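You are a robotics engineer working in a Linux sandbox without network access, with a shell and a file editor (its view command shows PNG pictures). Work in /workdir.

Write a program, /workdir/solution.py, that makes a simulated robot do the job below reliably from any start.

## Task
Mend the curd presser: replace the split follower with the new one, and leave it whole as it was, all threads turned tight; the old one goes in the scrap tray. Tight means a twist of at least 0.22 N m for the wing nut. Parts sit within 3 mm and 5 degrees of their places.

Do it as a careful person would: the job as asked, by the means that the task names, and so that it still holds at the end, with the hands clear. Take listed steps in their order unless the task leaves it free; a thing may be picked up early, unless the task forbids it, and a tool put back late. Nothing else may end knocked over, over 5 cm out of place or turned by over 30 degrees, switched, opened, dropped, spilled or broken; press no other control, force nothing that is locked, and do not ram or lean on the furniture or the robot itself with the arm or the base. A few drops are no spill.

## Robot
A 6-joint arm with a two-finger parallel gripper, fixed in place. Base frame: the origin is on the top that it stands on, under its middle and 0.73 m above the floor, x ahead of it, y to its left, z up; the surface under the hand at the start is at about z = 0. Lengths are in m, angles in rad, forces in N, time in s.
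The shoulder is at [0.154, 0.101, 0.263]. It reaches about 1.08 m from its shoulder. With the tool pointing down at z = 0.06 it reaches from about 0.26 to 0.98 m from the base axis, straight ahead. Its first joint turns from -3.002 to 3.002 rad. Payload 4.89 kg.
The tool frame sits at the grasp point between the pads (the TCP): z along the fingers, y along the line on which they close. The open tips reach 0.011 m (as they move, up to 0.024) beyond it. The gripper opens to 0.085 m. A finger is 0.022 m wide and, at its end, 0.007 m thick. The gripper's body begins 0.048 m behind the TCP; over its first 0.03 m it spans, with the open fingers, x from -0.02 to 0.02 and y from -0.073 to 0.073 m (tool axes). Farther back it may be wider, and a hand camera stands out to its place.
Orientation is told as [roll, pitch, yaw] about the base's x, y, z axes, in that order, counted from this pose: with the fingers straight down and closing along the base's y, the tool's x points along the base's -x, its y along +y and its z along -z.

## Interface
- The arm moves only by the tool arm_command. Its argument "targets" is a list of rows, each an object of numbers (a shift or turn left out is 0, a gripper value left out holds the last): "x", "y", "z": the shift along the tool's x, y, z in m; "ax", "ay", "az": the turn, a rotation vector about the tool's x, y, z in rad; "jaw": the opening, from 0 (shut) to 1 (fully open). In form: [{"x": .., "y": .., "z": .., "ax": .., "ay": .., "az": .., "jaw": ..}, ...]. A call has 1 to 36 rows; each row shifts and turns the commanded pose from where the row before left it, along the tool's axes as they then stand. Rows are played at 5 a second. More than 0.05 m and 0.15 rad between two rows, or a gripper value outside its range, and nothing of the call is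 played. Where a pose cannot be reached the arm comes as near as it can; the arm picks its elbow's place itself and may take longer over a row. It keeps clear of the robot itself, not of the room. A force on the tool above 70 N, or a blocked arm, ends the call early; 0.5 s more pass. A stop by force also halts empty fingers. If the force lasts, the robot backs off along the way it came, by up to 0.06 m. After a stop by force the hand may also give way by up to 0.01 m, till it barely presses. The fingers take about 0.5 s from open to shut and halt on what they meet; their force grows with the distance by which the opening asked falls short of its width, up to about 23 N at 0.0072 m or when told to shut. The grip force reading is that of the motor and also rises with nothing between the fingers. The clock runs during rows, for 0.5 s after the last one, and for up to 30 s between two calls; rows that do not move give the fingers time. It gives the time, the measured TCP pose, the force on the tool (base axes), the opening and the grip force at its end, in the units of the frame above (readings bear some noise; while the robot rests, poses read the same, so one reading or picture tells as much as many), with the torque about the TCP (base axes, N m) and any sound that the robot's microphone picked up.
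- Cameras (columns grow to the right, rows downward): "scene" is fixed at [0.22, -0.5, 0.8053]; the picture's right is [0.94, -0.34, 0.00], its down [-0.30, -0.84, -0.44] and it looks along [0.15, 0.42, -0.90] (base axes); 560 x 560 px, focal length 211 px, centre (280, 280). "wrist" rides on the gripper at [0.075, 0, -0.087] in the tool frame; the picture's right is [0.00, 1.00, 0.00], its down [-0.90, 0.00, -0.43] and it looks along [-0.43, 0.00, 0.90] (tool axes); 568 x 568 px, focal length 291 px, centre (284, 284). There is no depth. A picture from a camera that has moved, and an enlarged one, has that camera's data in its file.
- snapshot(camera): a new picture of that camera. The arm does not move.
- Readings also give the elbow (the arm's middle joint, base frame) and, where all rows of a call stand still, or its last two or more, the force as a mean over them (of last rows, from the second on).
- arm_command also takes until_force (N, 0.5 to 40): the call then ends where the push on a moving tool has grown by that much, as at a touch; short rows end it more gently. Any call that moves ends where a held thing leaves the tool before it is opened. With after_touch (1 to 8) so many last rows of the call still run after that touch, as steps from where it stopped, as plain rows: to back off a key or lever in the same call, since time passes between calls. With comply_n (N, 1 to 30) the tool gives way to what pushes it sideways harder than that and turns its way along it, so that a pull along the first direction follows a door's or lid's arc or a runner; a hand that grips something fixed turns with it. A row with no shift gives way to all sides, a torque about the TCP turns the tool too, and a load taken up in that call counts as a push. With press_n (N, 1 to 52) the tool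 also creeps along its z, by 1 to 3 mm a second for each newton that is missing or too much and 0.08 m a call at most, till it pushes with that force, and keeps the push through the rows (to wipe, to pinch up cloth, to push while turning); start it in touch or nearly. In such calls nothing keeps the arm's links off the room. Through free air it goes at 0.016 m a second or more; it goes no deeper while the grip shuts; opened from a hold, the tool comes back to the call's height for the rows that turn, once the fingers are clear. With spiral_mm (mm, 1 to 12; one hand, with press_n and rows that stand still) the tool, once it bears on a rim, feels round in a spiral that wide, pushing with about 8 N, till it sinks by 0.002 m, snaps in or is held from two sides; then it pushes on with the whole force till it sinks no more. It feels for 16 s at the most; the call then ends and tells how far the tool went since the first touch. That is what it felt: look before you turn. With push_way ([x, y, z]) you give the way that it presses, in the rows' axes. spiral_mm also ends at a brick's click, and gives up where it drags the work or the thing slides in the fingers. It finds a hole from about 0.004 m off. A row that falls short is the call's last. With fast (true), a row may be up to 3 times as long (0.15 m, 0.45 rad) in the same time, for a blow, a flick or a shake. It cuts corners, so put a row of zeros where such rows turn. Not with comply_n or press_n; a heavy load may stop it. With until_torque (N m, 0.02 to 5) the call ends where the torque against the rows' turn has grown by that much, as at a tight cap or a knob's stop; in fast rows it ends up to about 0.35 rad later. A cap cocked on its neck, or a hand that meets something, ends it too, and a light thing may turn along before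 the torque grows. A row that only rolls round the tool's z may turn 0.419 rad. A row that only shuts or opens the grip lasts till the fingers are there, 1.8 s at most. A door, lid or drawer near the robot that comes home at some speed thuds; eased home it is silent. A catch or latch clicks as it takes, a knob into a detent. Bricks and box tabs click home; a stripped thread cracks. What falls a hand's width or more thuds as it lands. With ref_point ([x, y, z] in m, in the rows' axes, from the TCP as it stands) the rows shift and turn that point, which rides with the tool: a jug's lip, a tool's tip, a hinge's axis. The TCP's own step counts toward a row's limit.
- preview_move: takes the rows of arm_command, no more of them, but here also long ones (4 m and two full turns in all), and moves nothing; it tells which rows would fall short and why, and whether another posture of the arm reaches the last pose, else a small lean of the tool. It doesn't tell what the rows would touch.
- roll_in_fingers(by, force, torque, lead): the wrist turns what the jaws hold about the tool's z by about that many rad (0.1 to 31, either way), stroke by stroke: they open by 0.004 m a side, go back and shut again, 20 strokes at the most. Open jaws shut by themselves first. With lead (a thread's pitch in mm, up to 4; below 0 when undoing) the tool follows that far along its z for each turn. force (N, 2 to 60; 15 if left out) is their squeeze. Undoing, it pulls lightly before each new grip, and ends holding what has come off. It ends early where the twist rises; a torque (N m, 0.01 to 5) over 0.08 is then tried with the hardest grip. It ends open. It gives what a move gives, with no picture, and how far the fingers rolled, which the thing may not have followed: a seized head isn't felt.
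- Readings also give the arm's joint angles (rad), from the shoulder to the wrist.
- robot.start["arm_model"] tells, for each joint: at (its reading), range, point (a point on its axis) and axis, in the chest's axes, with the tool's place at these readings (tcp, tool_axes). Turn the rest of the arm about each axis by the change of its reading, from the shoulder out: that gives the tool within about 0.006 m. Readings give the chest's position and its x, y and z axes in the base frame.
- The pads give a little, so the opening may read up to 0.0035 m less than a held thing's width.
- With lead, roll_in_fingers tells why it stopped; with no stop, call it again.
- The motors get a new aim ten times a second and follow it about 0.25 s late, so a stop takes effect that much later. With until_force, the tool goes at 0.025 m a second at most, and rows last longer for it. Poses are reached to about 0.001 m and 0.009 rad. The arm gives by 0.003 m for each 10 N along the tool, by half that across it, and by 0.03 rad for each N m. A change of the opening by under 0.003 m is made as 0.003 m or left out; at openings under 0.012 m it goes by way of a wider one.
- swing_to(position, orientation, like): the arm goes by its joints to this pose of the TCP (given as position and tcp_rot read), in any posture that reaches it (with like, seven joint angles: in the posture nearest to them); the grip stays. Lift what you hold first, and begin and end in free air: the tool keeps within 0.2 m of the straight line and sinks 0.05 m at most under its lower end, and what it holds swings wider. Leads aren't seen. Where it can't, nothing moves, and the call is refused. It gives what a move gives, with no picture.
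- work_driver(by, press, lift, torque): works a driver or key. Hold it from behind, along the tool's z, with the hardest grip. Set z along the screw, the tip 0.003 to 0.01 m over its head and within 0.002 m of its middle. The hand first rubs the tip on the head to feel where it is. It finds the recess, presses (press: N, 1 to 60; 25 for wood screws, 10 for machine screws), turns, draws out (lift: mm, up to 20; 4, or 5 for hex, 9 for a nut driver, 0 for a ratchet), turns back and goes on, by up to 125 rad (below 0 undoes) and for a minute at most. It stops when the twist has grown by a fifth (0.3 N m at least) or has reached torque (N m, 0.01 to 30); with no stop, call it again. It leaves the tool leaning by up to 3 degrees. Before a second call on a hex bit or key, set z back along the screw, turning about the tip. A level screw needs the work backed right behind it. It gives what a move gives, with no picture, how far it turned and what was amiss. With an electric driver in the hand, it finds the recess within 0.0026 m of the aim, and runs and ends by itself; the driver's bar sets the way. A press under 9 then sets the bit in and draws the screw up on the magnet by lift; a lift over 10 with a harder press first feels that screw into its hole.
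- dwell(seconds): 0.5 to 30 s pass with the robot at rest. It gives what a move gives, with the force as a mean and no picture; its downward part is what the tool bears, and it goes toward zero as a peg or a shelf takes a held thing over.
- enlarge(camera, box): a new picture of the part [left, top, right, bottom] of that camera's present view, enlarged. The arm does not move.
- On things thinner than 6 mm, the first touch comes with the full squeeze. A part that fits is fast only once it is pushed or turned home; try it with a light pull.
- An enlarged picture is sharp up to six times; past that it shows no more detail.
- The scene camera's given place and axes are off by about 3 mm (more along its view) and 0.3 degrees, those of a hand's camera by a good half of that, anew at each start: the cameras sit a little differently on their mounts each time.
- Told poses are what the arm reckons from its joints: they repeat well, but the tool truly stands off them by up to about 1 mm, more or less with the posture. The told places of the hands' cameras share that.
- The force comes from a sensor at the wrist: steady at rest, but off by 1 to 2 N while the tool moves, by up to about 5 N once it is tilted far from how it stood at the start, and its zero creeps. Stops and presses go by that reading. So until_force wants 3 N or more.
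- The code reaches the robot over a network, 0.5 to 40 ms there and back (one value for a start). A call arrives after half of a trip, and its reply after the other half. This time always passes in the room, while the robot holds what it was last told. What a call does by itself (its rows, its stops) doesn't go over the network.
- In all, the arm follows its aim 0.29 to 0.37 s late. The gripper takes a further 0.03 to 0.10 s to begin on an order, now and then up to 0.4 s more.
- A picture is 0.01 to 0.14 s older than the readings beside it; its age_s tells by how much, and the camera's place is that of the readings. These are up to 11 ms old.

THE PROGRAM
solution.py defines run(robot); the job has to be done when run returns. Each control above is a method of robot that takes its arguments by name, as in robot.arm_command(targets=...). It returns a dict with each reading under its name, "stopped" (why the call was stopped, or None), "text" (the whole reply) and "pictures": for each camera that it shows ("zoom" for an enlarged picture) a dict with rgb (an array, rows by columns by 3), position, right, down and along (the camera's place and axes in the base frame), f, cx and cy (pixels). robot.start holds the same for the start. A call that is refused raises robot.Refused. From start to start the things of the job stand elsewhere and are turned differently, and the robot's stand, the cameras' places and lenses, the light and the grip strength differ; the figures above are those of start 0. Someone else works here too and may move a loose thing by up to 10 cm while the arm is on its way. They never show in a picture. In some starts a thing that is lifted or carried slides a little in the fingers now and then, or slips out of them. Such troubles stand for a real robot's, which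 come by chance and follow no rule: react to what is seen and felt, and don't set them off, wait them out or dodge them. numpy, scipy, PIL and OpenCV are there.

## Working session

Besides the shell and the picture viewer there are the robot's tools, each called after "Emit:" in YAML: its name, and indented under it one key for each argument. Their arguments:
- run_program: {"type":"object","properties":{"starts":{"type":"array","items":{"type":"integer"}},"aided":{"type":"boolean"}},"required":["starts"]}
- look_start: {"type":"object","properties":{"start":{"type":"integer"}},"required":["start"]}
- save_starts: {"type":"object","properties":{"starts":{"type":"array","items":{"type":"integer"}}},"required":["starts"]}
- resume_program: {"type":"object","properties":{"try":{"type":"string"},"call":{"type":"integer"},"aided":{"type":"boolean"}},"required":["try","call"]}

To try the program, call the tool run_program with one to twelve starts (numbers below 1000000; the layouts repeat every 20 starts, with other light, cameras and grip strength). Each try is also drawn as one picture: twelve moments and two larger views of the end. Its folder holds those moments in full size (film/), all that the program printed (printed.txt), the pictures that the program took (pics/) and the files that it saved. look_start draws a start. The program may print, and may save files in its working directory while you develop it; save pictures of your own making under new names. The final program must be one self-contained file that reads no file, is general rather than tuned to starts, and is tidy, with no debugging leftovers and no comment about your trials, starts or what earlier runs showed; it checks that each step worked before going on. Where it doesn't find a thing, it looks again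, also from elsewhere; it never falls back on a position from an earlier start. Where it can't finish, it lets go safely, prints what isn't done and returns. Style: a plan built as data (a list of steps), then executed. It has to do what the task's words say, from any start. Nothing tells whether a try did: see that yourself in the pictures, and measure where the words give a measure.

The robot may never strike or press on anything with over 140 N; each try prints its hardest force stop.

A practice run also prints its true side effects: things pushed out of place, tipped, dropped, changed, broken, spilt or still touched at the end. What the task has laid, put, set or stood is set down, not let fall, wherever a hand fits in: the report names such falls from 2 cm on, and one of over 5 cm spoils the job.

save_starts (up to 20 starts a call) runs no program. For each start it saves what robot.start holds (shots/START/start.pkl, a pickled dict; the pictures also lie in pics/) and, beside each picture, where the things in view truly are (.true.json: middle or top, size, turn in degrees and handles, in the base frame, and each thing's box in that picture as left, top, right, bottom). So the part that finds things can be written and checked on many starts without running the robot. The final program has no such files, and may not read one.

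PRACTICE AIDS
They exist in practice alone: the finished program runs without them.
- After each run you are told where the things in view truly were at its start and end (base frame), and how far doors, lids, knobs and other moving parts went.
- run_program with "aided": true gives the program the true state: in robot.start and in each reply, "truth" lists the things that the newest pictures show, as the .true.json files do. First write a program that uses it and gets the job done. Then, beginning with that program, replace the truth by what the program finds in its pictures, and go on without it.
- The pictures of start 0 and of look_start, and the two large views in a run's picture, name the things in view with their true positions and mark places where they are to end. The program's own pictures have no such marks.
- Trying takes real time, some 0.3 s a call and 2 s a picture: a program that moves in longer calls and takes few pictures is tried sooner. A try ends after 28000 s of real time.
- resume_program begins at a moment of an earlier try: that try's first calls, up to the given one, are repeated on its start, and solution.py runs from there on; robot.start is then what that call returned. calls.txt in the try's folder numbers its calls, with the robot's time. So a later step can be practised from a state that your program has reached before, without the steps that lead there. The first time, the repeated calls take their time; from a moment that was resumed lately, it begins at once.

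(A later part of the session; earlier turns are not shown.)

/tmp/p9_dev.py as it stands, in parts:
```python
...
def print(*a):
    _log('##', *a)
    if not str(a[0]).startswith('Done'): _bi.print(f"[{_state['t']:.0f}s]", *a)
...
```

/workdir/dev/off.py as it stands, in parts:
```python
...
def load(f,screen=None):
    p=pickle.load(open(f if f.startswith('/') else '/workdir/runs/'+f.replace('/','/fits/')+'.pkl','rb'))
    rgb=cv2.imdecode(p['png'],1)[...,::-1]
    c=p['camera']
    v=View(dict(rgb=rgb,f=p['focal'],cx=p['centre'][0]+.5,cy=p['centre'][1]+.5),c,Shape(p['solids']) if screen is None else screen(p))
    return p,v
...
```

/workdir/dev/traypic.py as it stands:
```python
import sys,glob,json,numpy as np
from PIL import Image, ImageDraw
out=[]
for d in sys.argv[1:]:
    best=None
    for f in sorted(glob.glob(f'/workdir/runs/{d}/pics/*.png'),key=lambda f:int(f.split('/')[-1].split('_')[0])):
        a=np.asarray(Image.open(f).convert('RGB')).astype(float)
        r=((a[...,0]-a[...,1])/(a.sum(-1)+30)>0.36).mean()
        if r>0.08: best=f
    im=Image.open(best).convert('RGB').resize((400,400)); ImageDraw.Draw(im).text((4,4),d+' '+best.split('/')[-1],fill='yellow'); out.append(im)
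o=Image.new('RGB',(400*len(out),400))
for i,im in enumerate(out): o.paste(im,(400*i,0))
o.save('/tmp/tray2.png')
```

```bash
cd /workdir; python dev/traypic.py 049_start411 049_start413 049_start416 049_start419; cd dev; python - <<'EOF'
import glob,pickle,numpy as np
seen={}
for d in sorted(glob.glob('/workdir/runs/0[34]*_start*')):
    s=int(d.split('start')[1])%20
    if s<10 or s in seen: continue
    for f in sorted(glob.glob(d+'/fits/*.pkl'))[:25]:
        L=[t for t in pickle.load(open(f,'rb'))['truth'] or [] if 'leaflet' in t['name']]
        if L: seen[s]=(d.split('/')[-1],np.round(L[0]['centre'],3).tolist(),L[0]['yaw']); break
for s in sorted(seen): print(s,seen[s])
EOF
cd ..; cmp solution.py runs/049_start419/solution.py && echo "same file"; grep -c slipped runs/04[89]_start*/printed.txt | grep -v ":0"; grep -h holds runs/04[89]_start*/printed.txt | sort | sed -n '1p;$p'
```

```text
10 ('030_start10', [0.521, -0.753, 0.133], -90.0)
11 ('030_start11', [0.54, -0.684, 0.133], -85.0)
12 ('033_start12', [0.548, -0.726, 0.133], -85.0)
13 ('033_start13', [0.48, -0.761, 0.133], -79.0)
14 ('042_start214', [0.53, -0.763, 0.133], -103.0)
15 ('036_start15', [0.485, -0.807, 0.133], -94.0)
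16 ('042_start216', [0.577, -0.731, 0.133], -87.0)
17 ('036_start17', [0.393, -0.894, 0.133], -81.0)
18 ('035_start38', [0.501, -0.89, 0.133], -91.0)
19 ('042_start219', [0.51, -0.821, 0.133], -88.0)
same file
runs/048_start404/printed.txt:2
runs/049_start414/printed.txt:2
runs/049_start416/printed.txt:2
runs/049_start419/printed.txt:3
  it holds 0.50 N m
  it holds 0.69 N m
```

View /tmp/tray2.png

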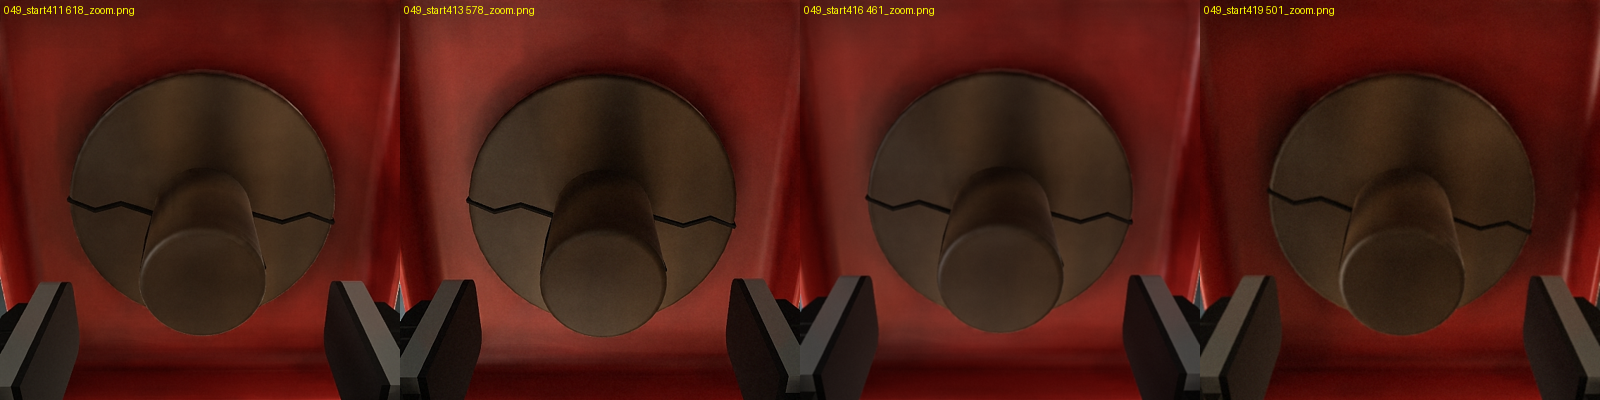

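View /workdir/runs/049_start416/film.png

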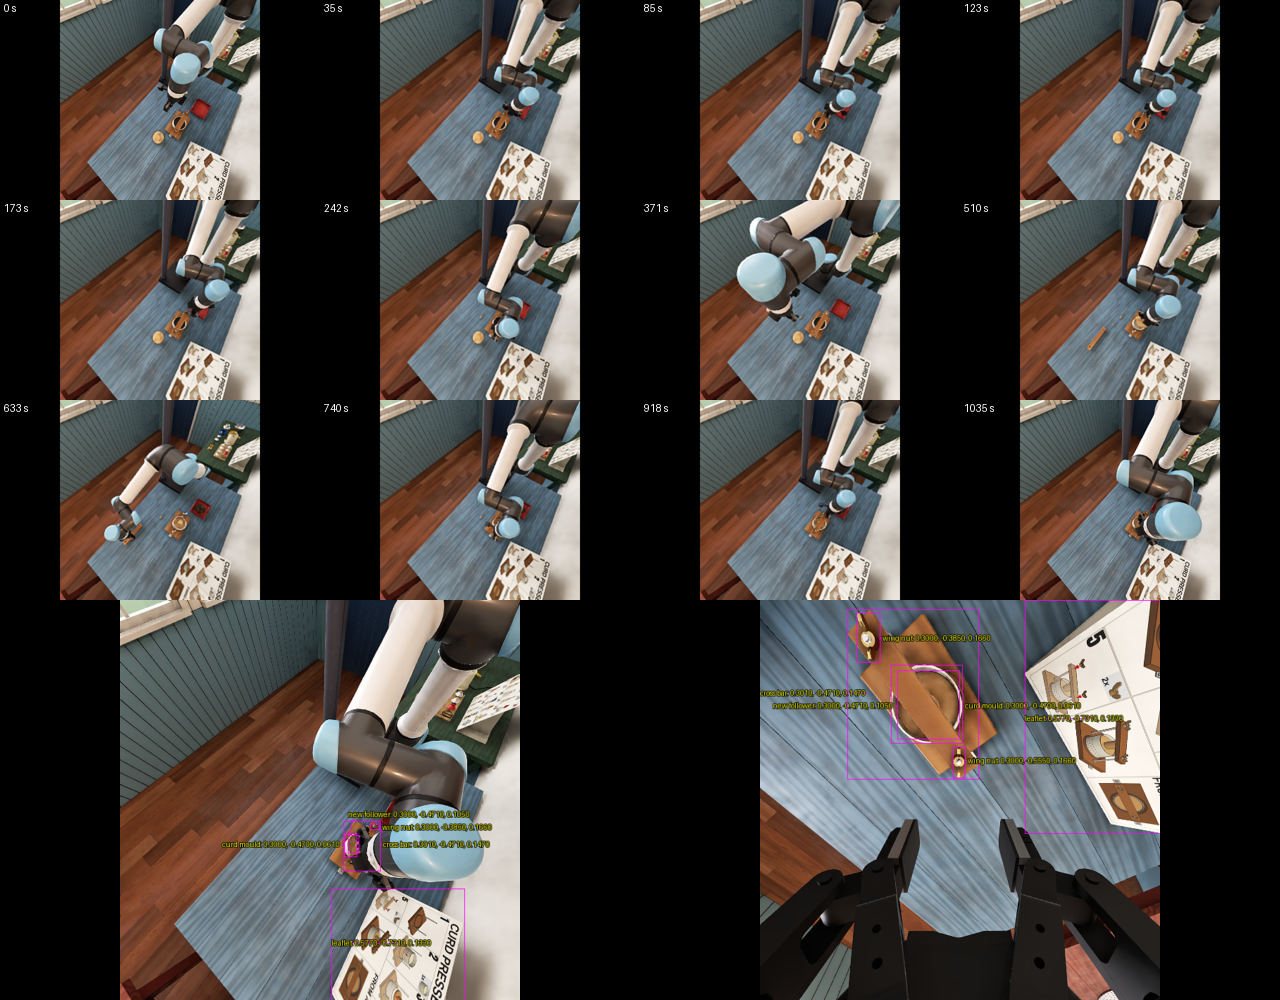

